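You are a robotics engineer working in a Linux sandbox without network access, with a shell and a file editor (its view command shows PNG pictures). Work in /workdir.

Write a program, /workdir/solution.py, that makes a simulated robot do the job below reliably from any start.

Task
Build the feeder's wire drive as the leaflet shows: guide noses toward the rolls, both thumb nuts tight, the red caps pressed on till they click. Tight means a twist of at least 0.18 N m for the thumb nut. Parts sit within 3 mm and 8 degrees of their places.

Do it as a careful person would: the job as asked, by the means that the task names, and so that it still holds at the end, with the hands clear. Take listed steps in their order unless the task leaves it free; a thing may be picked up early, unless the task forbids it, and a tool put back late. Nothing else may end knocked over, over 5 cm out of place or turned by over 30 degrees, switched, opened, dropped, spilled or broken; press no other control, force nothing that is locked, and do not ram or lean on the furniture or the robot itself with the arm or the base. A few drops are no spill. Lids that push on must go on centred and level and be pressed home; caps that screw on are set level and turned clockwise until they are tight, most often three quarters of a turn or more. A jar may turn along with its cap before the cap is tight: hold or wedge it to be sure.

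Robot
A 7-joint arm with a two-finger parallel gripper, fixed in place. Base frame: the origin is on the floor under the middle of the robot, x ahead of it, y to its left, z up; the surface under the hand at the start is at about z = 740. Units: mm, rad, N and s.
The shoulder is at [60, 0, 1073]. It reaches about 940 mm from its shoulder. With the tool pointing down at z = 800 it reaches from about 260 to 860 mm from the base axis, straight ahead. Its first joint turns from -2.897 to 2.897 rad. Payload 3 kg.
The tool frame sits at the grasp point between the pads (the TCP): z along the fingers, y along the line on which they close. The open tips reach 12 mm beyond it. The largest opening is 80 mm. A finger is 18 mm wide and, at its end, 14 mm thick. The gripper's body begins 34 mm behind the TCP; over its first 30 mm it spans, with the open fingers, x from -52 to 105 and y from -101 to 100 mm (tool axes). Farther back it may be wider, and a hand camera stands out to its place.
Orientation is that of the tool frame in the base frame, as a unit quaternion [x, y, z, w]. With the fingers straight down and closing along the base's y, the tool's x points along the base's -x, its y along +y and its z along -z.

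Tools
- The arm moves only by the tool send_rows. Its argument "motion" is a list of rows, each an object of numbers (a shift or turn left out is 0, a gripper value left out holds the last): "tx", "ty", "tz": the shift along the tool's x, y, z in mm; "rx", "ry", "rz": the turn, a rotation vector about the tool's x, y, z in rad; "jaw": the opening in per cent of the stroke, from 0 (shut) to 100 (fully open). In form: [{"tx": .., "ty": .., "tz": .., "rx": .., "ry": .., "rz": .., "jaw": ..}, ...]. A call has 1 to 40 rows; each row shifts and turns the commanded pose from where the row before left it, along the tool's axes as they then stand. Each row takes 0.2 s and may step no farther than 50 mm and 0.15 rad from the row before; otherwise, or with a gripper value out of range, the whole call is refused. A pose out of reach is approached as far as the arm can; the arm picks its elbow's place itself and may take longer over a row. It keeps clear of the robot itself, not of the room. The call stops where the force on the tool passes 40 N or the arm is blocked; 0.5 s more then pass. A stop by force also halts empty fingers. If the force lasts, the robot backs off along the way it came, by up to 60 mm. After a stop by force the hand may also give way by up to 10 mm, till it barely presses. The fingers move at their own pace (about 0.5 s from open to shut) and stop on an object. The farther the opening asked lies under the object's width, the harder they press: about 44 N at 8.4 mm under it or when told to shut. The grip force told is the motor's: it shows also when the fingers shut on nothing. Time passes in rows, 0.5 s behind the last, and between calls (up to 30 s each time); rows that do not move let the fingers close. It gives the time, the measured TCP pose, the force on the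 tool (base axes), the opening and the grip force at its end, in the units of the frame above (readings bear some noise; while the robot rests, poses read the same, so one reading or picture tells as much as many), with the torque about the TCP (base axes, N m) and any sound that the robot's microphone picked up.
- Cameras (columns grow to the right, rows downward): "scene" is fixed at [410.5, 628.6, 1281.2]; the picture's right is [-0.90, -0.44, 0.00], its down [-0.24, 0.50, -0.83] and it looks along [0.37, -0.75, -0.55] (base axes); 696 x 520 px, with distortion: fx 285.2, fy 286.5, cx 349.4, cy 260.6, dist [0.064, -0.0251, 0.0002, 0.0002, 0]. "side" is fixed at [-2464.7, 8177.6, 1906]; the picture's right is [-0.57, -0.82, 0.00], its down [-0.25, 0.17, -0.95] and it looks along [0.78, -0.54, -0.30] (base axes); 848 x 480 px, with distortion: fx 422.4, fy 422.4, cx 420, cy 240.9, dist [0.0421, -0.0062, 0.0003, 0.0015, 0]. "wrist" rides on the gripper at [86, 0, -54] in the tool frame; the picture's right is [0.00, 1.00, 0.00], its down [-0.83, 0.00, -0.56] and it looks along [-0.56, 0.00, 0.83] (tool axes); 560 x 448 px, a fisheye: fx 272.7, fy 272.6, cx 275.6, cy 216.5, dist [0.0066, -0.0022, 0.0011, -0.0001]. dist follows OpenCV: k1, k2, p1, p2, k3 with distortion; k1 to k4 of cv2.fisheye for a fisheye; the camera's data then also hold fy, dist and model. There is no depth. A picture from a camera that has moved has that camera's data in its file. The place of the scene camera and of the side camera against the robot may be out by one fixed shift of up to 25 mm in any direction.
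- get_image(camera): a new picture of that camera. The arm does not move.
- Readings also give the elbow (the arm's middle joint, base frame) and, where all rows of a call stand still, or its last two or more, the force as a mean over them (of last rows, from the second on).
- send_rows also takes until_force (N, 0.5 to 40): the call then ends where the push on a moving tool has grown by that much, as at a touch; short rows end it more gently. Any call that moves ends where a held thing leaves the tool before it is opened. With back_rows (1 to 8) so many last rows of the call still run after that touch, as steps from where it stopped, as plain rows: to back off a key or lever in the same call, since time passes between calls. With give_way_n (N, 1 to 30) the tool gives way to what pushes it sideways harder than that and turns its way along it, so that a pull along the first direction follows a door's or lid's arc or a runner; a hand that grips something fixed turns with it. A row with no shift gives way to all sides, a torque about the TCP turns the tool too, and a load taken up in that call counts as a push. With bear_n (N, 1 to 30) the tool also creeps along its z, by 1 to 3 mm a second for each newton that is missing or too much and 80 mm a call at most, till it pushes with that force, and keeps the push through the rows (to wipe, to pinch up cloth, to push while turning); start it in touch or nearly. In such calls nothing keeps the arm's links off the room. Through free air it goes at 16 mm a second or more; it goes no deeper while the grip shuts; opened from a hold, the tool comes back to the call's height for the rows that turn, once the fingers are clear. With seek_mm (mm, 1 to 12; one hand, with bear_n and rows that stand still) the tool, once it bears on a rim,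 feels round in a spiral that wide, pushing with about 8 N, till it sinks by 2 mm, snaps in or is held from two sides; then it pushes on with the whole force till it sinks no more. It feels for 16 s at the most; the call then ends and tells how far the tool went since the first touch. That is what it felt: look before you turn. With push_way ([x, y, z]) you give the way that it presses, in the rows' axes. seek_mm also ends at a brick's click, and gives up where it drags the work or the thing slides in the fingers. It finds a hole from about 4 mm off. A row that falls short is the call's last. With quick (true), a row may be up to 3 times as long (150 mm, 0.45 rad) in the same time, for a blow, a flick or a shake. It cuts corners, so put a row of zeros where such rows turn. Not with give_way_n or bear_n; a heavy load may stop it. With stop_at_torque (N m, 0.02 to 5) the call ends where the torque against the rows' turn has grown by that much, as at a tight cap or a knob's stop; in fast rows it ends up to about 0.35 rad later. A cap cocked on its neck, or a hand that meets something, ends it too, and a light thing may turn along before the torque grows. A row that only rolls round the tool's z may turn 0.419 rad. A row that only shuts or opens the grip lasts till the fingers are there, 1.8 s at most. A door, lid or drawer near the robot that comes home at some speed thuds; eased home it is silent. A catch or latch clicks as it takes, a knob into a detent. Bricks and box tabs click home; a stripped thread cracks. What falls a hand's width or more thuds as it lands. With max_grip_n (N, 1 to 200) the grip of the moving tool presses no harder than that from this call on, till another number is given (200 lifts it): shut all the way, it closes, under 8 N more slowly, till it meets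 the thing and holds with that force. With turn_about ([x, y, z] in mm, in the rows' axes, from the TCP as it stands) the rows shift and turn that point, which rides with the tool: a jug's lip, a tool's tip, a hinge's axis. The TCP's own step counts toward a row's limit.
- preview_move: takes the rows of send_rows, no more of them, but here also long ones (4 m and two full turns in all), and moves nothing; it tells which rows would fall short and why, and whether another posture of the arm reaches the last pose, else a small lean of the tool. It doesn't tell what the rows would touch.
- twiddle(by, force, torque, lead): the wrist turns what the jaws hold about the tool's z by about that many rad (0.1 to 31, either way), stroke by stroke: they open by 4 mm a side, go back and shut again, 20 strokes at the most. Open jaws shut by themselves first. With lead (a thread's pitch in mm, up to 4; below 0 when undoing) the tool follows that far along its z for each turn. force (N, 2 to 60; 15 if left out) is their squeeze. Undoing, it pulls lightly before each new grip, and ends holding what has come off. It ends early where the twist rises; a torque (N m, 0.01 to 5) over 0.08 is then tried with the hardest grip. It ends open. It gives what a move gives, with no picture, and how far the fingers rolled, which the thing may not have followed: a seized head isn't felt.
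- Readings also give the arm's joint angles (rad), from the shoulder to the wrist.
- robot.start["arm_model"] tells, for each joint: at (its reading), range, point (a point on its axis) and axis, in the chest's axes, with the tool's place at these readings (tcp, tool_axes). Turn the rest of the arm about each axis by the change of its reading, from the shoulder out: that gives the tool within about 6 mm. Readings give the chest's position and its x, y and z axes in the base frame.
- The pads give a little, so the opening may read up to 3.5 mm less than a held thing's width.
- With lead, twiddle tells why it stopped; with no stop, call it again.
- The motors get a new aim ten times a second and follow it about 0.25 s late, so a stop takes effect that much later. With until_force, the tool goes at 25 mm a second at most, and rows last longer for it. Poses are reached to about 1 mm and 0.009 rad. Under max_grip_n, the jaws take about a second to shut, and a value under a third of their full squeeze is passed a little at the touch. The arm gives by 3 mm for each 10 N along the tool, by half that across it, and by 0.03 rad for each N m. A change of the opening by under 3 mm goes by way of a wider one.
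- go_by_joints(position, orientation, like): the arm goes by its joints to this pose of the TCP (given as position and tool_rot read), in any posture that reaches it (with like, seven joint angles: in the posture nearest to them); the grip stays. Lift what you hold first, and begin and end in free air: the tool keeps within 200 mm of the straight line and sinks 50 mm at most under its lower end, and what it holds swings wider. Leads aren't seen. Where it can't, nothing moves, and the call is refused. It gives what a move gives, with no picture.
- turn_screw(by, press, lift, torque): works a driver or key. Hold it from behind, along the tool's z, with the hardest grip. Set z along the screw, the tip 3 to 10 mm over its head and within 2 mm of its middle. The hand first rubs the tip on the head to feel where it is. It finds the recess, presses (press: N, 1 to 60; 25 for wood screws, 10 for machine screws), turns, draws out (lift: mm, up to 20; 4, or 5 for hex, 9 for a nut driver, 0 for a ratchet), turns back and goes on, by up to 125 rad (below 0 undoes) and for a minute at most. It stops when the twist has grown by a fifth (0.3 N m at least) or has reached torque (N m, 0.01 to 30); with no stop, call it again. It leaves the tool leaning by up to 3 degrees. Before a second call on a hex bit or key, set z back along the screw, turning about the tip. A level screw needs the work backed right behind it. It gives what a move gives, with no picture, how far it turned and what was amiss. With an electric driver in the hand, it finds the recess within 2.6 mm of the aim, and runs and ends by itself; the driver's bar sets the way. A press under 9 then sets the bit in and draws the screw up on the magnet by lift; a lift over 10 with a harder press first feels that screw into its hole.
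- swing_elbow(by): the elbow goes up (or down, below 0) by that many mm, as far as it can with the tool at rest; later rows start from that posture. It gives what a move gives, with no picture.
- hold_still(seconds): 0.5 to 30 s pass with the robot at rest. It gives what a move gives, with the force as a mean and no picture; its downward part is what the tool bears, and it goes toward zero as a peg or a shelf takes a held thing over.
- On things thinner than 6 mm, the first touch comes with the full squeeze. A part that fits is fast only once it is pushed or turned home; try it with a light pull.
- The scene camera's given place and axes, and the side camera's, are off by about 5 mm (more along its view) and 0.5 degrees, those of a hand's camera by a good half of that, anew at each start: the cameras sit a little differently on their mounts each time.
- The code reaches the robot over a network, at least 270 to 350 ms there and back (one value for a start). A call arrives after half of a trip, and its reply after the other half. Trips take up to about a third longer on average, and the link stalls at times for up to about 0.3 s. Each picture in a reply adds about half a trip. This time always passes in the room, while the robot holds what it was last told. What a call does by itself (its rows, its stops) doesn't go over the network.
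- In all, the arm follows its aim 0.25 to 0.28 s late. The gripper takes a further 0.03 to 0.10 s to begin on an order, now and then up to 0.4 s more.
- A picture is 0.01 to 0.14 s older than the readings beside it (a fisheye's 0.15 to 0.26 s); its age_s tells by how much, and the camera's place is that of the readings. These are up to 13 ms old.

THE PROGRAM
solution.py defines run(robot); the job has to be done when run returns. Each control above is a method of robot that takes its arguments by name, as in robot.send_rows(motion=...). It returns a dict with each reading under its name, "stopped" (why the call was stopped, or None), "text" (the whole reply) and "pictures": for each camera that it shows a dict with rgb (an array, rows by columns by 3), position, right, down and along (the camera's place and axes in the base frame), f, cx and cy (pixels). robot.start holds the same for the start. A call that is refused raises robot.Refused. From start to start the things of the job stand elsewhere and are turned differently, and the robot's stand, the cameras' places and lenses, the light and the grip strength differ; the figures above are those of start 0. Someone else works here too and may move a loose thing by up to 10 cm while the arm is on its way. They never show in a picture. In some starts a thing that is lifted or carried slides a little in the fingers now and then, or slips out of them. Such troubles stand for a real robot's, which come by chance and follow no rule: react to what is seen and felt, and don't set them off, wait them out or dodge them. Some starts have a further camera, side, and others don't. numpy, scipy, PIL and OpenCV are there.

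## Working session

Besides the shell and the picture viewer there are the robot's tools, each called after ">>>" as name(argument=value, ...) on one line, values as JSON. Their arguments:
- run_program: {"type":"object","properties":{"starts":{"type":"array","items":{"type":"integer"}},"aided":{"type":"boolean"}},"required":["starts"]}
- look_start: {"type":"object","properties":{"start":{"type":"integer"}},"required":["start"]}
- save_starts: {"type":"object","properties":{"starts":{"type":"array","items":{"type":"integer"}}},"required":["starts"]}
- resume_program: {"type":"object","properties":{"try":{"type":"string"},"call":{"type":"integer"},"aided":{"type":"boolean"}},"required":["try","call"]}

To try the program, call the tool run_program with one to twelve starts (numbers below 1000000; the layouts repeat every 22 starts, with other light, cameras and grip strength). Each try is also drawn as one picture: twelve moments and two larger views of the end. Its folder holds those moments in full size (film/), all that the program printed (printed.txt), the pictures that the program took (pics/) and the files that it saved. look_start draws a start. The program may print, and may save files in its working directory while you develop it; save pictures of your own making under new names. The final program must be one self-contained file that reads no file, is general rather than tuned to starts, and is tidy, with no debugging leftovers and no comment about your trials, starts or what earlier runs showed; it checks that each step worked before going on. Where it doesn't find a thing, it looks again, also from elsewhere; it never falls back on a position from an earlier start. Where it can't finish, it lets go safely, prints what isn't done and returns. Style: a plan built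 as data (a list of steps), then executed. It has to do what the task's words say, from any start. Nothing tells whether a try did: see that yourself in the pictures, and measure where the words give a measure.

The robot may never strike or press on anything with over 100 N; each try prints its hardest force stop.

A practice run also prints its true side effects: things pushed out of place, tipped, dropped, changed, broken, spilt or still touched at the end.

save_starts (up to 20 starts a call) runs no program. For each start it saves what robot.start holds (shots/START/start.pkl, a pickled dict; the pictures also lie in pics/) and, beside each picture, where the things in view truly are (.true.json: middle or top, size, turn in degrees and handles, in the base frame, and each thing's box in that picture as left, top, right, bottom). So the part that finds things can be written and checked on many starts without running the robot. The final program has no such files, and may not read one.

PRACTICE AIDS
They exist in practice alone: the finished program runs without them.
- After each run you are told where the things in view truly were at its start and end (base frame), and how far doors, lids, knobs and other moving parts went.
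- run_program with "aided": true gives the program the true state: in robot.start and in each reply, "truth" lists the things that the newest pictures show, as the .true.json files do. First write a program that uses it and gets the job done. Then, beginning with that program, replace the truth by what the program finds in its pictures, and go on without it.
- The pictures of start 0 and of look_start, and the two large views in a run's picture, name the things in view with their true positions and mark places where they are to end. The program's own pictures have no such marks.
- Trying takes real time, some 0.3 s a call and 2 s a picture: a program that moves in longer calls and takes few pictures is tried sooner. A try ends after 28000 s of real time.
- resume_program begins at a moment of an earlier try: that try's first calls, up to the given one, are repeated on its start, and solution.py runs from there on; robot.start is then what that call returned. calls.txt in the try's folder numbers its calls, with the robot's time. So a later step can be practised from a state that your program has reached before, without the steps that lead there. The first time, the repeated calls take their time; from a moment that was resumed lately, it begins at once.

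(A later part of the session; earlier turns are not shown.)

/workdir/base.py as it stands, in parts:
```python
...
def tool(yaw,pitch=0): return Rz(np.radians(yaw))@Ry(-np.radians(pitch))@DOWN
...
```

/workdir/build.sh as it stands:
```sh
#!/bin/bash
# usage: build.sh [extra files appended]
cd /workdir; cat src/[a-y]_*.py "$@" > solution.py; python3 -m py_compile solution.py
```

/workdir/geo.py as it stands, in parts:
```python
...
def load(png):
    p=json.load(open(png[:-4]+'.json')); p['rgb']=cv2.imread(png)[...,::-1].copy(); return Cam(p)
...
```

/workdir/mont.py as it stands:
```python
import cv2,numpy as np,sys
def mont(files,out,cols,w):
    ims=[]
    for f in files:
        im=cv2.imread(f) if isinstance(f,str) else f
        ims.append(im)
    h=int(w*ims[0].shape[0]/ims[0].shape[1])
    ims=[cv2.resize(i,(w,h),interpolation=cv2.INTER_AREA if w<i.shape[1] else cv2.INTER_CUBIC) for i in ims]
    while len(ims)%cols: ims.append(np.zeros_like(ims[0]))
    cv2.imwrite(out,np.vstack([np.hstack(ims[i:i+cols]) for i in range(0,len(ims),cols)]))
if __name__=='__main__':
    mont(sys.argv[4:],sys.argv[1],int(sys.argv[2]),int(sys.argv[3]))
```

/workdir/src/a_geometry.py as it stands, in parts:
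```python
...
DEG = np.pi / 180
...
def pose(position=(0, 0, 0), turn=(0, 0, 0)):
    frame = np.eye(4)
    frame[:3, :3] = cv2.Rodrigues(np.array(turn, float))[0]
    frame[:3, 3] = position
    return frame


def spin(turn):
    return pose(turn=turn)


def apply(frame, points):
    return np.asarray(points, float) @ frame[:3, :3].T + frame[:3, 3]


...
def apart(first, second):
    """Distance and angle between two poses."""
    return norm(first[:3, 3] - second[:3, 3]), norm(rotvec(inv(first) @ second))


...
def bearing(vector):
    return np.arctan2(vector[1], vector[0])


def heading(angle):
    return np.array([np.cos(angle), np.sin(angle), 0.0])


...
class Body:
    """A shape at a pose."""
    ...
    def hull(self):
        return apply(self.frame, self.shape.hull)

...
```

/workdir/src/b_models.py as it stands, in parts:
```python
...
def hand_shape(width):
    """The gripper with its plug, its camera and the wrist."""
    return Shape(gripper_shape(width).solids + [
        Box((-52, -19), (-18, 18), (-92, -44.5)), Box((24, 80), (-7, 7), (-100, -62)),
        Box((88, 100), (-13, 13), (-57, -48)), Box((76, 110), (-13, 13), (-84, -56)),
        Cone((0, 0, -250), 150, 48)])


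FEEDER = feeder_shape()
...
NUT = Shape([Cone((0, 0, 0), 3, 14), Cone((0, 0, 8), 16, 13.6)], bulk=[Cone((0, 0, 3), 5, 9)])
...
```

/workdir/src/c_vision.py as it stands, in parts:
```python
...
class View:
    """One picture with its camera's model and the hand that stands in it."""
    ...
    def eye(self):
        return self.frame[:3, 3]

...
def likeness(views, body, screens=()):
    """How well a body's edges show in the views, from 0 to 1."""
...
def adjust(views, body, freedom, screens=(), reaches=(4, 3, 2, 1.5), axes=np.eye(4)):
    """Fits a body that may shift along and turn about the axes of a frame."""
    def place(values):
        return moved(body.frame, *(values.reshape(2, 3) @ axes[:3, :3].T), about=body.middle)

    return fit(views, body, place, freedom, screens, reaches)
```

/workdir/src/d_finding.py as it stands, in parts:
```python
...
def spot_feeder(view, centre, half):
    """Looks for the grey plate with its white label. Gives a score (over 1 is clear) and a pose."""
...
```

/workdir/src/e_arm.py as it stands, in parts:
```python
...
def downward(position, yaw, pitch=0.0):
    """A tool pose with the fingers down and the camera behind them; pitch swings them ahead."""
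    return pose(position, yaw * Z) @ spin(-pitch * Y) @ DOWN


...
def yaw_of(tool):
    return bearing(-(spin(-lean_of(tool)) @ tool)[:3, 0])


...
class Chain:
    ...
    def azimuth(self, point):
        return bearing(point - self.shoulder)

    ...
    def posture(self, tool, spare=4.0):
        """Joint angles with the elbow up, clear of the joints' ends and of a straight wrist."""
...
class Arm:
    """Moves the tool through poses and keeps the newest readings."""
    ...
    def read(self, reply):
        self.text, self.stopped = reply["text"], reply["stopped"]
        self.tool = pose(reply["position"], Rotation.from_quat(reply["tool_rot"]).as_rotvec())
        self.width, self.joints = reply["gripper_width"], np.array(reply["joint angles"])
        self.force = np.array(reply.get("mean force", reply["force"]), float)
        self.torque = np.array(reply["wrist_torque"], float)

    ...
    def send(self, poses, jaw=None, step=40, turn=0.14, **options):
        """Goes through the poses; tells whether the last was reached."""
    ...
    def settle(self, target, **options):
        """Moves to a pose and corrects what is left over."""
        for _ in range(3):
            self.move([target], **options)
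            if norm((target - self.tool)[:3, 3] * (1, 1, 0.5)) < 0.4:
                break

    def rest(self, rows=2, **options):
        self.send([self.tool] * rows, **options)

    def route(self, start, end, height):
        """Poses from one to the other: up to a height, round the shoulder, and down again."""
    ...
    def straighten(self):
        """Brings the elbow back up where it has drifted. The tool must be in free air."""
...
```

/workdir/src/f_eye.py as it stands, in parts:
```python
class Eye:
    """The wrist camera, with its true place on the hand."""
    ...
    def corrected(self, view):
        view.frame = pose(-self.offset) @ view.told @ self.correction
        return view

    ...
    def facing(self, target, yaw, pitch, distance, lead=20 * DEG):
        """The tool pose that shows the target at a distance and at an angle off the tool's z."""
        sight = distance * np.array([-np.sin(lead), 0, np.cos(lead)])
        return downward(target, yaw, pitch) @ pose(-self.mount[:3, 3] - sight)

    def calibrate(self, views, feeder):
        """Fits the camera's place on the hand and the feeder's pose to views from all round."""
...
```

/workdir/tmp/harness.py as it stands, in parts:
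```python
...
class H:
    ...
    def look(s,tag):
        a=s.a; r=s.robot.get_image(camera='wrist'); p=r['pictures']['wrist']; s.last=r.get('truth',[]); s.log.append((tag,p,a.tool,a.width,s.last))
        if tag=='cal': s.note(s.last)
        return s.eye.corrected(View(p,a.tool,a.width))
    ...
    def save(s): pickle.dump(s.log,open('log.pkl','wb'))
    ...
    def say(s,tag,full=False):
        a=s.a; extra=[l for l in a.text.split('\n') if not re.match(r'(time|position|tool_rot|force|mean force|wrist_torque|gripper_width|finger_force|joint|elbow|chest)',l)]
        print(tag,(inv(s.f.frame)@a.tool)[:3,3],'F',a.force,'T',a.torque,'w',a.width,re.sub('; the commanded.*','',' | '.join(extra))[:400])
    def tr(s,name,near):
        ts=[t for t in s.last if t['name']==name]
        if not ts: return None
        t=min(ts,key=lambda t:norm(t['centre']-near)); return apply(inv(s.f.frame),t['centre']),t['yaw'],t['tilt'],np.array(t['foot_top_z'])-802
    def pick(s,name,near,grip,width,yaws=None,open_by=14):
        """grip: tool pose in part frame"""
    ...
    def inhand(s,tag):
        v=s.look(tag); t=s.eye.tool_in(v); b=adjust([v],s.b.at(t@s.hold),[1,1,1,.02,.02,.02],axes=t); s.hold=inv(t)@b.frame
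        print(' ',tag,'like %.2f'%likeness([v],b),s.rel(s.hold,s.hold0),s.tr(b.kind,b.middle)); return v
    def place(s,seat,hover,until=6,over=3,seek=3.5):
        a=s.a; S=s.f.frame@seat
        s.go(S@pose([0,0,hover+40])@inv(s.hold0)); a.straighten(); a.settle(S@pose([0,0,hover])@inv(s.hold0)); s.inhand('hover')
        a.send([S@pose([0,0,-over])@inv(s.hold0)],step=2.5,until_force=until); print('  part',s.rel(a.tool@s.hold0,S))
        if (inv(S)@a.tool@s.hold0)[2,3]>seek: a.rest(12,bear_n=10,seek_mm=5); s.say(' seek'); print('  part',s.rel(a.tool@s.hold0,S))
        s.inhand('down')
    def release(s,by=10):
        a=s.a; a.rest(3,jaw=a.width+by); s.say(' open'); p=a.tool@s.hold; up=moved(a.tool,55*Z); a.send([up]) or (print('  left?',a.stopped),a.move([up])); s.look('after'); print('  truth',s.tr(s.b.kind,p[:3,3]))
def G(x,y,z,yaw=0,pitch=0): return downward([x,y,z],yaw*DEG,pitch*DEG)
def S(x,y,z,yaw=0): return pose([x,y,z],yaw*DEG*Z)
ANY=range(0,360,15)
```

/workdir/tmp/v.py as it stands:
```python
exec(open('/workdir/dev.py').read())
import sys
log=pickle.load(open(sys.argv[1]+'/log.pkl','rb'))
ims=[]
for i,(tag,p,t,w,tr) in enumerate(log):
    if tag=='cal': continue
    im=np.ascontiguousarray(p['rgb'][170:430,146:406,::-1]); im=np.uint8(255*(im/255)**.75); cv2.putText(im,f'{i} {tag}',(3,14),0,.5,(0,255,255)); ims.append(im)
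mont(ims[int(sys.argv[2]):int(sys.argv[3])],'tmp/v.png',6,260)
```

>>> resume_program(try="013_start4", call=88, aided=true)

```text
start 4: the program ran to its end; ended at 258 s after 54 calls; force stops 0; side effects: wd nut0 is still touched; picture: runs/015_start4/film.png
truly, at the start (base frame, mm): roll hub middle [568.0, 336.0, 750.0], turned -32.0 degrees; drive roll middle [728.0, -67.0, 747.0], turned -161.0 degrees; pressure arm middle [636.0, -114.0, 754.0], turned 51.0 degrees; roll hub middle [526.0, -29.0, 750.0], turned 82.0 degrees; drive roll middle [472.0, 181.0, 747.0], turned -27.0 degrees; end guide middle [793.0, -72.0, 753.0], turned 1.0 degrees; pressure arm middle [537.0, -176.0, 754.0], turned -48.0 degrees; twin guide middle [464.0, -232.0, 753.0], turned -63.0 degrees; thumb nut middle [691.0, 315.0, 752.0], turned -96.0 degrees; keeper cap middle [792.0, 149.0, 749.0], turned 58.0 degrees; thumb nut middle [780.0, 312.0, 752.0], turned -58.0 degrees; keeper cap middle [473.0, 30.0, 749.0], turned -175.0 degrees
truly, at the end (base frame, mm): roll hub middle [619.0, 136.0, 816.0], turned -87.0 degrees; pressure arm middle [636.0, -114.0, 754.0], turned 51.0 degrees; roll hub middle [619.0, 65.0, 816.0], turned 90.0 degrees; drive roll middle [620.0, 65.0, 819.0], turned 15.0 degrees; end guide middle [793.0, -72.0, 753.0], turned 1.0 degrees; pressure arm middle [537.0, -176.0, 754.0], turned -48.0 degrees; twin guide middle [464.0, -232.0, 753.0], turned -63.0 degrees; thumb nut middle [619.0, 64.0, 842.0], turned -93.0 degrees; keeper cap middle [792.0, 149.0, 749.0], turned 58.0 degrees; thumb nut middle [780.0, 312.0, 752.0], turned -58.0 degrees; keeper cap middle [473.0, 30.0, 749.0], turned -175.0 degrees;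 leaflet middle [957.0, 88.0, 873.0], turned -86.0 degrees
shut [-27.52 -35.32  51.87] F [-0.22  0.18  0.35] T [ 0.02 -0.06 -0.05] w 26.0 
turn [-26.62 -36.02  51.67] F [-0.9 -0.2  2.8] T [0.04 0.02 0.02] w 26.0 
(array([-27.92, -36.32,  42.77]), -3.0, 0, array([30., 54.])) -0.223
turn [-27.32 -36.62  51.47] F [ 0.9 -3.1  1.7] T [-0.12  0.2   0.02] w 26.0 
(array([-27.92, -36.32,  42.77]), -92.0, 0, array([29., 54.])) 1.208
shut [-27.32 -36.12  51.57] F [ 0.39 -0.03  0.06] T [0.   0.03 0.03] w 25.8 
turn [-27.62 -36.12  51.07] F [-1.2 -0.5  2.7] T [-0.03  0.03  0.01] w 25.8 
(array([-27.92, -36.32,  41.77]), 178.0, 0, array([29., 53.])) -0.192
turn [-27.52 -35.92  50.87] F [ 0.1 -0.1  2.7] T [0.   0.09 0.04] w 25.8 
(array([-27.92, -36.32,  41.77]), 87.0, 0, array([29., 53.])) 1.244
shut [-27.42 -35.72  49.97] F [-0.82 -0.36 -0.31] T [ 0.02  0.04 -0.04] w 26.0 
turn [-27.22 -35.82  49.77] F [-0.2 -0.4  2.8] T [0.   0.02 0.02] w 26.0 
(array([-27.92, -36.32,  41.77]), -3.0, 0, array([29., 53.])) -0.168
turn [-27.42 -36.02  49.47] F [-3.5 -1.9  4.1] T [ 0.17 -0.28 -0.02] w 26.0 
(array([-27.92, -36.32,  41.77]), -93.0, 0, array([28., 53.])) 1.269
shut [-27.32 -36.22  49.37] F [ 0.6  -0.03  0.14] T [0.   0.04 0.01] w 25.9 
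turn [-27.82 -36.12  49.17] F [-1.   0.3  2.2] T [ 0.04  0.04 -0.01] w 25.9 
(array([-27.92, -36.32,  40.77]), 177.0, 0, array([28., 52.])) -0.134
turn [-27.72 -35.92  48.87] F [0.8 1.2 2.7] T [-0.17  0.24  0.  ] w 25.9 
(array([-27.92, -36.32,  40.77]), 87.0, 0, array([28., 52.])) 1.307
shut [-27.42 -35.52  48.47] F [-1.89 -0.38 -0.16] T [-0.02  0.03 -0.01] w 25.9 
turn [-26.92 -35.92  48.17] F [-0.6 -0.6  3.2] T [0.   0.03 0.02] w 25.9 
(array([-27.92, -36.32,  40.77]), -3.0, 0, array([28., 52.])) -0.119
turn [-27.42 -36.62  48.07] F [-0.7 -4.5  3.8] T [-0.01  0.01 -0.01] w 25.9 
(array([-27.92, -36.32,  40.77]), -93.0, 0, array([28., 52.])) 1.325
rest [-27.42 -36.62  48.07] F [-1.38 -4.02  3.18] T [-0.03  0.05 -0.02] w 25.9
```

```bash
cd /workdir && cat > tmp/phys4.py <<'E'
import time
def run(robot):
    h=H(robot,'/workdir/runs/011_start4/state.pkl'); a=h.a
    try:
        for k in range(4):
            r=robot.twiddle(by=20,force=15,torque=0.3,lead=1); a.read(r); h.say('tw'); print(r['time'],a.joints[6],repr(a.stopped),[k for k in r if k not in robot.start]); h.look('turn'); print(h.tr('thumb nut',a.tool[:3,3]))
        print(a.text)
        a.rest(3,jaw=0); h.say('shut')
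        for i in range(8):
            a.send([a.tool@spin(.02*Z)],turn=.01); a.rest(4); h.say('t'); h.look('turn'); print(h.tr('thumb nut',a.tool[:3,3]))
    finally: h.save()
E
./build.sh tmp/harness.py tmp/phys4.py
```

```text
(no output)
```

>>> resume_program(try="013_start4", call=88, aided=true)

```text
start 4: the program ran to its end; ended at 386 s after 33 calls; force stops 0; side effects: wd nut0 is still touched; picture: runs/016_start4/film.png
truly, at the start (base frame, mm): roll hub middle [568.0, 336.0, 750.0], turned -32.0 degrees; drive roll middle [728.0, -67.0, 747.0], turned -161.0 degrees; pressure arm middle [636.0, -114.0, 754.0], turned 51.0 degrees; roll hub middle [526.0, -29.0, 750.0], turned 82.0 degrees; drive roll middle [472.0, 181.0, 747.0], turned -27.0 degrees; end guide middle [793.0, -72.0, 753.0], turned 1.0 degrees; pressure arm middle [537.0, -176.0, 754.0], turned -48.0 degrees; twin guide middle [464.0, -232.0, 753.0], turned -63.0 degrees; thumb nut middle [691.0, 315.0, 752.0], turned -96.0 degrees; keeper cap middle [792.0, 149.0, 749.0], turned 58.0 degrees; thumb nut middle [780.0, 312.0, 752.0], turned -58.0 degrees; keeper cap middle [473.0, 30.0, 749.0], turned -175.0 degrees
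truly, at the end (base frame, mm): roll hub middle [619.0, 136.0, 816.0], turned -87.0 degrees; drive roll middle [728.0, -67.0, 747.0], turned -161.0 degrees; pressure arm middle [636.0, -114.0, 754.0], turned 51.0 degrees; roll hub middle [619.0, 65.0, 816.0], turned 90.0 degrees; drive roll middle [620.0, 65.0, 819.0], turned 15.0 degrees; end guide middle [793.0, -72.0, 753.0], turned 1.0 degrees; pressure arm middle [537.0, -176.0, 754.0], turned -48.0 degrees; twin guide middle [464.0, -232.0, 753.0], turned -63.0 degrees; thumb nut middle [619.0, 64.0, 838.0], turned 67.0 degrees; keeper cap middle [792.0, 149.0, 749.0], turned 58.0 degrees; thumb nut middle [780.0, 312.0, 752.0], turned -58.0 degrees; keeper cap middle [473.0, 30.0, 749.0], turned -175.0 degrees; leaflet middle [957.0, 88.0, 873.0], turned -86.0 degrees
strokes: 6
269.5 2.073 None ['mean force', 'fingers rolled', 'strokes']
(array([-27.92, -36.32,  37.77]), 99.0, 0, array([25., 49.]))
tw [-27.72 -36.52  49.37] F [ 0.02  0.12 -0.29] T [0.01 0.   0.02] w 40.6 fingers rolled: 6.789 | strokes: 6 | stopped: the twist at the wrist rose to the torque asked for
325.3 -0.661 'the twist at the wrist rose to the torque asked for' ['mean force', 'fingers rolled', 'strokes']
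(array([-27.92, -36.32,  36.77]), 78.0, 0, array([24., 48.]))
tw [-27.32 -35.92  50.37] F [ 0.09 -0.16  0.16] T [-0.02  0.   -0.02] w 40.6 fingers rolled: 3.211 | strokes: 4 | stopped: the twist at the wrist rose to the torque asked for
354.3 -0.6 'the twist at the wrist rose to the torque asked for' ['mean force', 'fingers rolled', 'strokes']
(array([-27.92, -36.32,  36.77]), 72.0, 0, array([24., 48.]))
time: 354.3
position: [619.6, 64.4, 851.6]
tool_rot: [-0.323, 0.946, -0.001, 0.001]
force: [0.2, 0.4, 1.1]
mean force: [0.09, -0.16, 0.16]
wrist_torque: [-0.02, 0.0, -0.02]
gripper_width: 40.6
finger_force: 0.1
joint angles: [0.236, 0.389, -0.119, 2.175, 0.082, 0.579, -0.6]
elbow: [252.1, 37.3, 1332.9]
chest position: [0.1, -0.1, 1072.9]
chest axes: [[1.0, 0.0, 0.0], [0.0, 1.0, 0.0], [0.0, 0.0, 1.0]]
fingers rolled: 3.211
strokes: 4
stopped: the twist at the wrist rose to the torque asked for
shut [-27.32 -35.92  50.37] F [-0.25  0.08  0.44] T [ 0.25  0.26 -0.05] w 25.7 
t [-27.22 -35.92  50.37] F [0.22 0.1  0.58] T [0.22 0.02 0.07] w 25.7 
(array([-27.92, -36.32,  36.77]), 71.0, 0, array([24., 48.]))
t [-27.22 -35.92  50.37] F [ 0.09 -0.12  0.18] T [-0.01 -0.03  0.25] w 25.7 
(array([-27.92, -36.32,  36.77]), 71.0, 0, array([24., 48.]))
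t [-27.22 -35.92  50.27] F [ 0.2  -0.53  0.27] T [-0.17  0.    0.2 ] w 25.7 
(array([-27.92, -36.32,  36.77]), 70.0, 0, array([24., 48.]))
t [-27.22 -35.92  50.27] F [-0.04 -0.18  0.19] T [0.06 0.01 0.09] w 25.7 
(array([-27.92, -36.32,  36.77]), 69.0, 0, array([24., 48.]))
t [-27.22 -35.92  50.27] F [-0.02 -0.49 -0.06] T [0.26 0.08 0.22] w 25.7 
(array([-27.92, -36.32,  36.77]), 69.0, 0, array([24., 48.]))
t [-27.22 -35.92  50.27] F [ 0.26 -0.23  0.01] T [-0.05 -0.13  0.26] w 25.7 
(array([-27.92, -36.32,  36.77]), 68.0, 0, array([24., 48.]))
t [-27.22 -35.92  50.27] F [-0.1  -0.05  0.01] T [0.26 0.03 0.21] w 25.7 
(array([-27.92, -36.32,  36.77]), 67.0, 0, array([24., 48.]))
t [-27.22 -35.92  50.27] F [-0.08  0.03  0.19] T [-0.28 -0.1   0.18] w 25.7 
(array([-27.92, -36.32,  36.77]), 67.0, 0, array([24., 48.]))
```

```bash
cd /workdir; head -2 runs/016_start4/printed.txt; cat > tmp/phys4.py <<'E'
import time
def run(robot):
    h=H(robot,'/workdir/runs/011_start4/state.pkl'); a=h.a
    def tell():
        T=[]
        for _ in range(1): T.append(a.torque[2])
        snd=[l for l in a.text.split('\n') if 'sound' in l or 'crack' in l]; y=yaw_of(a.tool)/DEG
        h.look('turn'); t=h.tr('thumb nut',a.tool[:3,3]); print('%.0f'%y,t[1],t[3][0],T,snd,(a.stopped or '')[:60])
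    try:
        c=apply(h.f.frame,[-27.3,-35.8,0]); c[2]=a.tool[2,3]
        for k in range(2):
            a.rest(2,jaw=36); t=a.tool@spin(-1.5*Z); a.send([t]) or a.send([t]); a.send(a.route(a.tool,downward(c,170*DEG),0)); a.settle(downward(c,170*DEG)); a.rest(3,jaw=0)
            if k==0: a.send([a.tool@spin(2.2*Z),a.tool@spin(4.4*Z)],turn=.14,stop_at_torque=.3); tell()
        a.send([a.tool@spin(1.3*Z)],turn=.14); tell()
        for i in range(30):
            a.send([a.tool@spin(.07*Z)],turn=.02); tell()
    finally: h.save()
E
./build.sh tmp/harness.py tmp/phys4.py
```

```text
tw [-27.52 -36.32  50.87] F [0.05 0.09 0.09] T [ 0.   -0.01  0.  ] w 41.6 fingers rolled: 15.533 | strokes: 6
206.8 2.075 None ['mean force', 'fingers rolled', 'strokes']
```

>>> resume_program(try="016_start4", call=90, aided=true)

```text
start 4: the program ran to its end; ended at 322 s after 76 calls; force stops 0; side effects: wd nut0 is still touched; picture: runs/017_start4/film.png
truly, at the start (base frame, mm): roll hub middle [568.0, 336.0, 750.0], turned -32.0 degrees; drive roll middle [728.0, -67.0, 747.0], turned -161.0 degrees; pressure arm middle [636.0, -114.0, 754.0], turned 51.0 degrees; roll hub middle [526.0, -29.0, 750.0], turned 82.0 degrees; drive roll middle [472.0, 181.0, 747.0], turned -27.0 degrees; end guide middle [793.0, -72.0, 753.0], turned 1.0 degrees; pressure arm middle [537.0, -176.0, 754.0], turned -48.0 degrees; twin guide middle [464.0, -232.0, 753.0], turned -63.0 degrees; thumb nut middle [691.0, 315.0, 752.0], turned -96.0 degrees; keeper cap middle [792.0, 149.0, 749.0], turned 58.0 degrees; thumb nut middle [780.0, 312.0, 752.0], turned -58.0 degrees; keeper cap middle [473.0, 30.0, 749.0], turned -175.0 degrees
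truly, at the end (base frame, mm): roll hub middle [619.0, 136.0, 816.0], turned -87.0 degrees; drive roll middle [728.0, -67.0, 747.0], turned -161.0 degrees; pressure arm middle [636.0, -114.0, 754.0], turned 51.0 degrees; roll hub middle [619.0, 65.0, 816.0], turned 90.0 degrees; drive roll middle [620.0, 65.0, 819.0], turned 15.0 degrees; end guide middle [793.0, -72.0, 753.0], turned 1.0 degrees; pressure arm middle [537.0, -176.0, 754.0], turned -48.0 degrees; twin guide middle [464.0, -232.0, 753.0], turned -63.0 degrees; thumb nut middle [619.0, 64.0, 840.0], turned -169.0 degrees; keeper cap middle [792.0, 149.0, 749.0], turned 58.0 degrees; thumb nut middle [780.0, 312.0, 752.0], turned -58.0 degrees; keeper cap middle [473.0, 30.0, 749.0], turned -175.0 degrees; leaflet middle [957.0, 88.0, 873.0], turned -86.0 degrees
-82 25.0 27.0 [np.float64(0.0)] [] 
95 -50.0 27.0 [np.float64(-0.04)] [] 
91 -54.0 27.0 [np.float64(-0.02)] [] 
87 -57.0 27.0 [np.float64(0.01)] [] 
83 -61.0 27.0 [np.float64(0.0)] [] 
79 -66.0 27.0 [np.float64(0.02)] [] 
75 -69.0 27.0 [np.float64(-0.01)] [] 
71 -74.0 27.0 [np.float64(0.04)] [] 
67 -78.0 27.0 [np.float64(0.03)] [] 
63 -82.0 27.0 [np.float64(0.01)] [] 
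59 -86.0 27.0 [np.float64(0.05)] [] 
55 -90.0 27.0 [np.float64(-0.01)] [] 
51 -93.0 27.0 [np.float64(0.06)] [] 
47 -97.0 27.0 [np.float64(0.01)] [] 
43 -101.0 26.0 [np.float64(0.0)] [] 
39 -105.0 26.0 [np.float64(0.05)] [] 
35 -110.0 26.0 [np.float64(0.01)] [] 
31 -114.0 26.0 [np.float64(0.0)] [] 
27 -117.0 26.0 [np.float64(0.04)] [] 
23 -122.0 26.0 [np.float64(0.01)] [] 
19 -126.0 26.0 [np.float64(0.01)] [] 
15 -129.0 26.0 [np.float64(0.03)] [] 
11 -133.0 26.0 [np.float64(0.02)] [] 
7 -138.0 26.0 [np.float64(0.03)] [] 
3 -142.0 26.0 [np.float64(0.0)] [] 
-1 -146.0 26.0 [np.float64(0.0)] [] 
-5 -150.0 26.0 [np.float64(0.05)] [] 
-9 -154.0 26.0 [np.float64(0.03)] [] 
-13 -157.0 26.0 [np.float64(-0.01)] [] 
-17 -161.0 26.0 [np.float64(0.02)] [] 
-21 -165.0 26.0 [np.float64(0.0)] [] 
-25 -169.0 26.0 [np.float64(0.01)] []
```

```bash
cd /workdir && sed -i 's/T.append(a.torque\[2\])/T.append(float(a.torque[2]))/; s/spin(1.3\*Z)/spin(1.7*Z)/' tmp/phys4.py && ./build.sh tmp/harness.py tmp/phys4.py
```

```text
(no output)
```

>>> resume_program(try="016_start4", call=92, aided=true)

```text
start 4: the program ran to its end; ended at 388 s after 78 calls; force stops 0; side effects: wd nut0 is still touched; picture: runs/018_start4/film.png
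truly, at the start (base frame, mm): roll hub middle [568.0, 336.0, 750.0], turned -32.0 degrees; drive roll middle [728.0, -67.0, 747.0], turned -161.0 degrees; pressure arm middle [636.0, -114.0, 754.0], turned 51.0 degrees; roll hub middle [526.0, -29.0, 750.0], turned 82.0 degrees; drive roll middle [472.0, 181.0, 747.0], turned -27.0 degrees; end guide middle [793.0, -72.0, 753.0], turned 1.0 degrees; pressure arm middle [537.0, -176.0, 754.0], turned -48.0 degrees; twin guide middle [464.0, -232.0, 753.0], turned -63.0 degrees; thumb nut middle [691.0, 315.0, 752.0], turned -96.0 degrees; keeper cap middle [792.0, 149.0, 749.0], turned 58.0 degrees; thumb nut middle [780.0, 312.0, 752.0], turned -58.0 degrees; keeper cap middle [473.0, 30.0, 749.0], turned -175.0 degrees
truly, at the end (base frame, mm): roll hub middle [619.0, 136.0, 816.0], turned -87.0 degrees; drive roll middle [728.0, -67.0, 747.0], turned -161.0 degrees; pressure arm middle [636.0, -114.0, 754.0], turned 51.0 degrees; roll hub middle [619.0, 65.0, 816.0], turned 90.0 degrees; drive roll middle [620.0, 65.0, 819.0], turned 15.0 degrees; end guide middle [793.0, -72.0, 753.0], turned 1.0 degrees; pressure arm middle [537.0, -176.0, 754.0], turned -48.0 degrees; twin guide middle [464.0, -232.0, 753.0], turned -63.0 degrees; thumb nut middle [619.0, 64.0, 838.0], turned 59.0 degrees; keeper cap middle [792.0, 149.0, 749.0], turned 58.0 degrees; thumb nut middle [780.0, 312.0, 752.0], turned -58.0 degrees; keeper cap middle [473.0, 30.0, 749.0], turned -175.0 degrees; leaflet middle [957.0, 88.0, 873.0], turned -86.0 degrees
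-82 -153.0 24.0 [-0.02] [] 
73 109.0 24.0 [0.01] [] 
69 106.0 24.0 [0.0] [] 
65 101.0 24.0 [0.06] [] 
61 98.0 24.0 [0.05] [] 
57 94.0 24.0 [0.05] [] 
53 90.0 24.0 [0.09] [] 
49 86.0 24.0 [0.2] [] 
45 82.0 24.0 [0.25] [] 
41 78.0 24.0 [0.2] [] 
38 74.0 24.0 [0.27] [] 
33 70.0 24.0 [0.36] [] 
30 67.0 24.0 [0.37] [] 
26 64.0 24.0 [0.49] [] 
22 64.0 24.0 [0.39] [] 
17 64.0 24.0 [0.34] [] 
13 63.0 24.0 [0.27] [] 
10 63.0 24.0 [0.29] [] 
5 63.0 24.0 [0.28] [] 
2 62.0 24.0 [0.46] [] 
-3 62.0 24.0 [0.33] [] 
-7 62.0 24.0 [0.29] [] 
-11 61.0 24.0 [0.13] [] 
-15 61.0 24.0 [0.17] [] 
-19 61.0 24.0 [0.33] [] 
-22 61.0 24.0 [0.53] [] 
-26 60.0 24.0 [0.33] [] 
-30 60.0 24.0 [0.3] [] 
-35 60.0 24.0 [0.26] [] 
-39 60.0 24.0 [0.25] [] 
-42 59.0 24.0 [0.4] [] 
-46 59.0 24.0 [0.44] []
```

```bash
cd /workdir && cat > tmp/phys5.py <<'E'
def run(robot):
    h=H(robot,'/workdir/runs/011_start4/state.pkl'); a=h.a
    try:
        h.b=Body(NUT,np.eye(4),'thumb nut'); h.hold=np.eye(4); h.release()
        h.pick('twin guide',(464,-232),G(0,0,23),14,(0,180)); h.place(S(-6.5,0,0,90),14); h.release(6)
        h.pick('end guide',(793,-72),G(0,0,23),14,(0,)); h.place(S(-6.5,-81,0,90),14); h.release(6)
        h.pick('pressure arm',(537,-176),G(0,0,28),58,(0,)); h.place(S(38,-36,0,0),41); h.release(6)
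        h.pick('keeper cap',(473,30),G(0,0,15),18,ANY); h.place(S(38,-56,28,0),14,until=4,seek=99)
        for f in (8,14,20,28):
            a.send([a.tool@pose([0,0,20])],step=2,until_force=f); h.say(f'press {f}'); h.inhand('press')
        h.release()
    finally: h.save()
E
./build.sh tmp/harness.py tmp/phys5.py
```

```text
(no output)
```

>>> resume_program(try="016_start4", call=94, aided=true)

```text
start 4: the program ran to its end; ended at 461 s after 93 calls; force stops 0; side effects: none; picture: runs/019_start4/film.png
truly, at the start (base frame, mm): roll hub middle [568.0, 336.0, 750.0], turned -32.0 degrees; drive roll middle [728.0, -67.0, 747.0], turned -161.0 degrees; pressure arm middle [636.0, -114.0, 754.0], turned 51.0 degrees; roll hub middle [526.0, -29.0, 750.0], turned 82.0 degrees; drive roll middle [472.0, 181.0, 747.0], turned -27.0 degrees; end guide middle [793.0, -72.0, 753.0], turned 1.0 degrees; pressure arm middle [537.0, -176.0, 754.0], turned -48.0 degrees; twin guide middle [464.0, -232.0, 753.0], turned -63.0 degrees; thumb nut middle [691.0, 315.0, 752.0], turned -96.0 degrees; keeper cap middle [792.0, 149.0, 749.0], turned 58.0 degrees; thumb nut middle [780.0, 312.0, 752.0], turned -58.0 degrees; keeper cap middle [473.0, 30.0, 749.0], turned -175.0 degrees
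truly, at the end (base frame, mm): roll hub middle [619.0, 136.0, 816.0], turned -87.0 degrees; drive roll middle [728.0, -67.0, 747.0], turned -161.0 degrees; pressure arm middle [636.0, -114.0, 754.0], turned 51.0 degrees; drive roll middle [620.0, 65.0, 819.0], turned 15.0 degrees; end guide middle [641.0, 29.0, 815.0], turned 90.0 degrees; pressure arm middle [667.0, 64.0, 816.0], turned -90.0 degrees; twin guide middle [640.0, 101.0, 815.0], turned 90.0 degrees; thumb nut middle [619.0, 64.0, 838.0], turned 78.0 degrees; keeper cap middle [792.0, 149.0, 749.0], turned 58.0 degrees; thumb nut middle [780.0, 312.0, 752.0], turned -58.0 degrees; keeper cap middle [685.0, 44.0, 841.0], turned 166.0 degrees; leaflet middle [957.0, 88.0, 873.0], turned -86.0 degrees
 0., 26.]))
pressure arm like 0.49 [ 550.62 -164.02  739.23]
 shut [ -96.81 -264.69  -34.63] F [-0.04  0.16 -0.08] T [-0.02  0.02 -0.01] w 57.9 
  lift like 0.64 [ 1.3  -0.09 -0.38] [ 0.09 -0.83 -0.11] (array([-109.01, -276.29,   13.77]), -48.0, 0, array([-2., 27.]))
  hover like 0.58 [ 0.67 -0.06 -0.11] [ 0.04 -0.4  -0.09] (array([ 20.08, -37.34,  55.77]), -90.0, 0, array([40., 70.]))
  part [-0.21 -0.59 -0.1 ] [ 0.01 -0.07  0.35]
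  down like 0.42 [ 0.45 -0.03  0.02] [ 0.19 -0.53 -0.06] (array([ 20.08, -36.34,  15.77]), -90.0, 0, array([ 0., 29.]))
 open [ 36.68 -36.64  27.27] F [-0.22 -0.21  0.21] T [-0.01 -0.02 -0.05] w 63.7 
  truth (array([ 20.08, -36.34,  14.77]), -90.0, 0, array([ 0., 29.]))
keeper cap like 0.37 [472.06  30.04 739.23]
 shut [-174.53  -69.46  -46.53] F [-0.07 -0.05 -0.22] T [0.   0.01 0.03] w 16.9 
  lift like 0.50 [ 2.48 -0.08 -0.57] [-0.08 -0.74 -0.  ] (array([-174.93,  -70.26,    7.77]), -175.0, 0, array([-2., 16.]))
  hover like 0.53 [ 3.25  0.04 -1.56] [0.33 0.26 0.  ] (array([ 39.08, -57.35,  51.77]), 166.0, 0, array([42., 60.]))
  part [0.16 0.42 8.2 ] [ 0.25 -0.23  0.28]
  down like 0.57 [ 3.1  -0.07 -1.5 ] [-0.06  0.44  0.  ] (array([ 39.08, -55.35,  46.77]), 165.0, 0, array([37., 55.]))
press 8 [ 38.08 -55.74  45.57] F [-0.8 -0.7  1.1] T [-0.04  0.   -0.01] w 16.9 stopped in row 6: the force on the tool changed by as much as was asked
  press like 0.52 [ 3.27  0.02 -1.6 ] [0.1  0.37 0.  ] (array([ 38.08, -56.34,  39.77]), 166.0, 0, array([30., 49.]))
press 14 [ 37.58 -56.24  44.37] F [-1.2 -0.3 -0.5] T [-0.03 -0.01 -0.01] w 16.9 heard: snap | stopped in row 5: the force on the tool changed by as much as was asked
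  press like 0.49 [ 2.5  -0.1  -1.21] [-0.09  1.06  0.  ] (array([ 38.08, -56.34,  38.77]), 165.0, 0, array([29., 47.]))
press 20 [ 37.58 -56.24  44.37] F [-4.2 -1.3  1. ] T [-0.04  0.01 -0.02] w 16.9 stopped in row 5: the force on the tool changed by as much as was asked
  press like 0.48 [ 2.43  0.01 -1.26] [0.01 1.37 0.  ] (array([ 38.08, -56.34,  38.77]), 166.0, 0, array([29., 47.]))
press 28 [ 39.58 -55.95  43.17] F [-3.  -1.   4.8] T [-0.05  0.04  0.01] w 16.9 heard: pop | stopped in row 9: the force on the tool changed by as much as was asked
  press like 0.54 [ 1.91 -0.07  0.56] [0.   1.44 0.  ] (array([ 39.08, -56.35,  39.77]), 165.0, 1, array([30., 48.]))
 open [ 39.58 -55.95  43.27] F [-0.31 -0.47  0.24] T [ 0.02 -0.01  0.03] w 26.9 
  truth (array([ 38.08, -56.34,  39.77]), 166.0, 0, array([30., 48.]))
```

```bash
cd /workdir && head -22 runs/019_start4/printed.txt | cut -c1-160; python3 tmp/v.py runs/019_start4 1 25; grep -n . runs/019_start4/calls.txt | tail -16 | tr '\n' ';'
```

```text
 open [-27.62 -36.02  49.47] F [0.06 0.02 0.1 ] T [ 0.   -0.01  0.  ] w 50.9 
  truth (array([-27.92, -36.32,  36.77]), 78.0, 0, array([24., 48.]))
twin guide like 0.50 [ 464.08 -231.93  739.23]
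 shut [-182.53 -331.66  -38.83] F [-0.03  0.18 -0.04] T [-0.02  0.   -0.03] w 13.4 
  lift like 0.61 [ 2.72 -0.23 -2.08] [-0.6   0.47 -0.23] (array([-183.03, -332.26,   11.77]), -63.0, 0, array([-2., 24.]))
  hover like 0.37 [ 2.47 -0.56 -1.54] [-1.32 -0.99 -0.76] (array([-6.9 , -0.33, 27.77]), 90.0, 0, array([14., 40.]))
  part [ 0.31  0.23 -0.1 ] [ 0.06 -0.15 -0.39]
  down like 0.24 [ 3.55 -1.05 -1.98] [-3.84 -1.45 -0.  ] (array([-6.9 ,  0.67, 13.77]), 90.0, 0, array([ 0., 26.]))
 open [-6.6  -0.03 23.07] F [ 0.1 -0.1  0. ] T [0.05 0.03 0.  ] w 19.2 
  truth (array([-6.9 ,  0.67, 13.77]), 90.0, 0, array([ 0., 26.]))
end guide like 0.41 [783.77 -71.79 739.23]
 shut [ 136.13 -172.38  -39.83] F [0.04 0.01 0.22] T [0.   0.02 0.01] w 13.3 
  lift like 0.58 [ 3.04  0.12 -1.39] [ 0.33 -1.44  0.38] (array([ 147.03, -173.39,   13.77]), 1.0, 1, array([ 0., 26.]))
  hover like 0.16 [ 2.66  0.12 -1.72] [ 0.38 -1.22 -0.77] (array([ -6.93, -71.33,  26.77]), 90.0, 0, array([13., 39.]))
  part [ 0.09  0.07 -0.1 ] [-0.16  0.14  0.02]
  down like 0.24 [ 2.16 -0.06 -1.67] [ 0.01 -1.85  0.03] (array([ -5.93, -71.33,  13.77]), 90.0, 0, array([ 0., 26.]))
 open [ -6.63 -81.53  22.07] F [ 0.02 -0.17  0.04] T [0. 0. 0.] w 19.3 
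  truth (array([ -5.93, -71.33,  13.77]), 90.0, 0, array([ 0., 26.]))
pressure arm like 0.49 [ 550.62 -164.02  739.23]
 shut [ -96.81 -264.69  -34.63] F [-0.04  0.16 -0.08] T [-0.02  0.02 -0.01] w 57.9 
  lift like 0.64 [ 1.3  -0.09 -0.38] [ 0.09 -0.83 -0.11] (array([-109.01, -276.29,   13.77]), -48.0, 0, array([-2., 27.]))
  hover like 0.58 [ 0.67 -0.06 -0.11] [ 0.04 -0.4  -0.09] (array([ 20.08, -37.34,  55.77]), -90.0, 0, array([40., 70.]))
172:172 441.8 s send_rows;173:173 442.9 s send_rows;174:174 443.3 s get_image;175:175 445.3 s send_rows;176:176 445.6 s get_image;177:177 447.9 s send_rows;178:178 448.3 s get_image;179:179 450.4 s send_rows;180:180 450.7 s get_image;181:181 452.9 s send_rows;182:182 453.3 s get_image;183:183 456.2 s send_rows;184:184 456.6 s get_image;185:185 459.3 s send_rows;186:186 460.5 s send_rows;187:187 460.9 s get_image;
```

View /workdir/tmp/v.png

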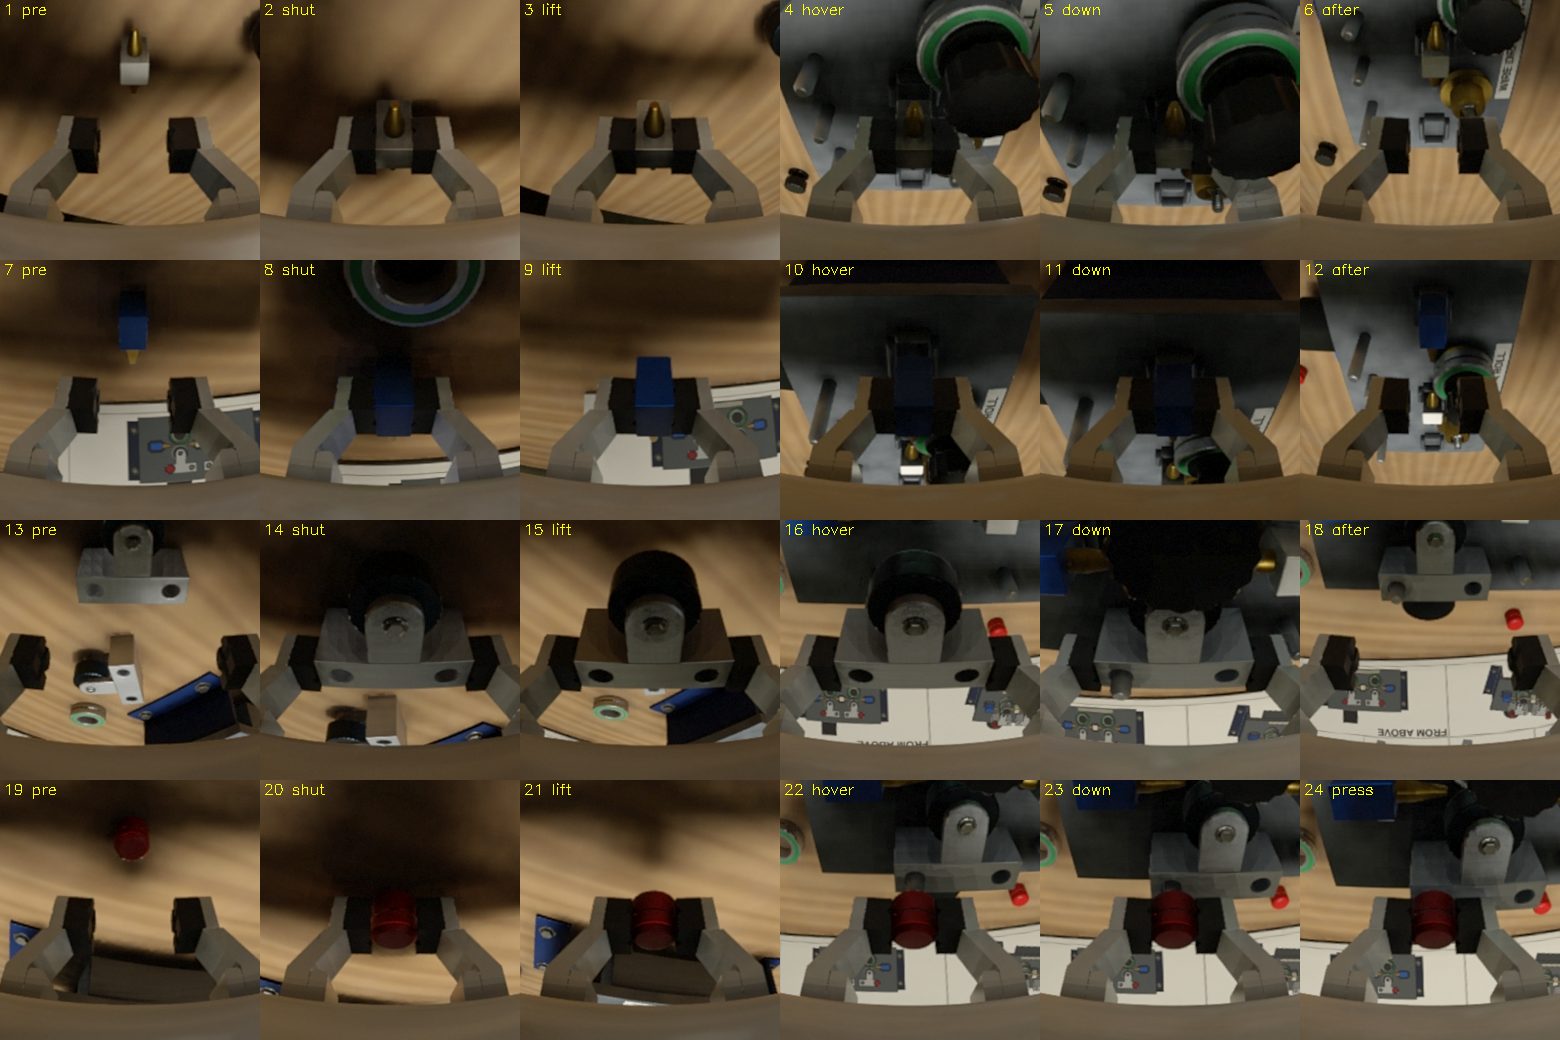

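```bash
cd /workdir && cat > tmp/survey.py <<'E'

import pickle
def run(robot):
    np.set_printoptions(suppress=True,precision=2)
    a=Arm(robot); eye=Eye(a); log=[]; truth={}
    def look(tag):
        r=robot.get_image(camera='wrist'); p=r['pictures']['wrist']; log.append((tag,p,a.tool,a.width,r['truth']))
        return eye.corrected(View(p,a.tool,a.width))
    def go(t,h=900):
        if not a.send(a.route(a.tool,t,h)): print('short',apart(a.tool,t),a.text[-200:])
        a.straighten()
    s,F=max([spot_feeder(View(robot.start['pictures'][c]),802*Z,1000) for c in ('scene','wrist')],key=lambda e:e[0])
    az=a.chain.azimuth(F[:3,3])
    go(eye.facing(F[:3,3],az,0,300)); v=look('first')
    s2,F=spot_feeder(v,F[:3,3],240)
    f=adjust([v],Body(FEEDER,F),[10,10,10,0,0,.1],reaches=(10,6,4,2)); views=[v]
    for yaw,pitch,d,lead in ((0,20,180,35),(-40,0,150,35),(-85,-25,200,10),(0,-20,160,20),(40,0,150,35),(85,25,190,50),(175,0,200,35)):
        t=eye.facing(f.frame[:3,3],az+yaw*DEG,pitch*DEG,d,lead*DEG)
        if a.chain.posture(t) is None: print('no',yaw); continue
        go(t,900); views.append(look('cal'))
    f=eye.calibrate(views,f)
    print(f.frame[:3,3],'%.2f'%(bearing(f.frame[:3,0])/DEG),'%.2f'%likeness(views,f))
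    for da,r,pitch in ((30,540,-15),(28,760,-5),(0,760,-5),(-28,760,-5),(-30,540,-15),(0,540,-15)):
        go(downward(a.chain.shoulder*[1,1,0]+r*heading(az+da*DEG)+1000*Z,az+da*DEG,pitch*DEG)); look('survey')
    pickle.dump((log,f.frame,eye.mount,eye.offset,eye.correction,robot.start),open('log.pkl','wb'))
E
./build.sh tmp/survey.py; python3 - <<'E'
exec(open('/workdir/dev.py').read())
class A: pass
st=pickle.load(open('shots/0/start.pkl','rb')); r=A(); r.start=st; a=Arm(r); eye=Eye(a)
for R in (588,698):
  for yaw,pitch,d,lead in ((0,20,180,35),(-40,0,150,35),(-85,-25,200,10),(0,-20,160,20),(40,0,150,35),(85,25,190,50),(175,0,200,35)):
    t=eye.facing([60+R,0,802],yaw*DEG,pitch*DEG,d,lead*DEG); print(t[:3,3],'%.0f'%Body(hand_shape(80),t).hull[:,2].min(),a.chain.posture(t))
E
```

```text
[599.56  -0.4  883.5 ] 869 None
[647.41  -0.03 870.57] 859 [-0.    0.4  -0.    2.08 -0.    0.66  0.7 ]
[ 656.87 -106.03  909.8 ] 895 [-0.31  0.46  0.03  1.86  0.46  1.04  0.93]
[709.87  -0.4  881.7 ] 867 [-0.    0.73 -0.    1.43 -0.    1.33 -0.  ]
[647.92  -0.59 870.57] 859 [-0.    0.4  -0.    2.08 -0.    0.66 -0.7 ]
[641.16 -82.72 838.14] 823 [-0.28  0.51  0.05  2.    0.59  0.79 -2.17]
[677.04  -2.14 911.53] 900 [-0.    0.4  -0.    1.96 -0.    0.79 -3.06]
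[709.56  -0.4  883.5 ] 869 [-0.    0.46  0.    2.09  0.    0.24 -0.  ]
[757.41  -0.03 870.57] 859 [-0.    0.69 -0.    1.59 -0.    0.86  0.7 ]
[ 766.87 -106.03  909.8 ] 895 [-0.27  0.78  0.03  1.32  0.41  1.22  1.06]
[819.87  -0.4  881.7 ] 867 None
[757.92  -0.59 870.57] 859 [-0.    0.69 -0.    1.59 -0.    0.86 -0.7 ]
[751.16 -82.72 838.14] 823 [-0.24  0.78  0.04  1.53  0.5   0.95 -2.01]
[787.04  -2.14 911.53] 900 [-0.    0.72 -0.    1.42 -0.    1.   -3.06]
```

```bash
cd /workdir && python3 - <<'E'
s=open('tmp/survey.py').read()
L="((0,10,170,25),(-85,20,210,30),(-85,-25,200,10),(-40,0,150,35),(40,0,150,35),(85,20,210,30),(85,-25,200,10),(175,0,200,35))"
import re
s=re.sub(r"in \(\(0,20,180.*:\n","in "+L+":\n",s)
open('tmp/survey.py','w').write(s)
exec(open('/workdir/dev.py').read())
class A: pass
st=pickle.load(open('shots/0/start.pkl','rb')); r=A(); r.start=st; a=Arm(r); eye=Eye(a)
for R in (588,698):
  print([('%.0f'%Body(hand_shape(80),t).hull[:,2].min(),a.chain.posture(t) is not None) for t in [eye.facing([60+R,0,802],yaw*DEG,pitch*DEG,d,lead*DEG) for yaw,pitch,d,lead in eval(L)]])
E
./build.sh tmp/survey.py
```

```text
[('889', True), ('901', True), ('895', True), ('859', True), ('859', True), ('901', True), ('895', True), ('900', True)]
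[('889', True), ('901', True), ('895', True), ('859', True), ('859', True), ('901', True), ('895', True), ('900', True)]
```

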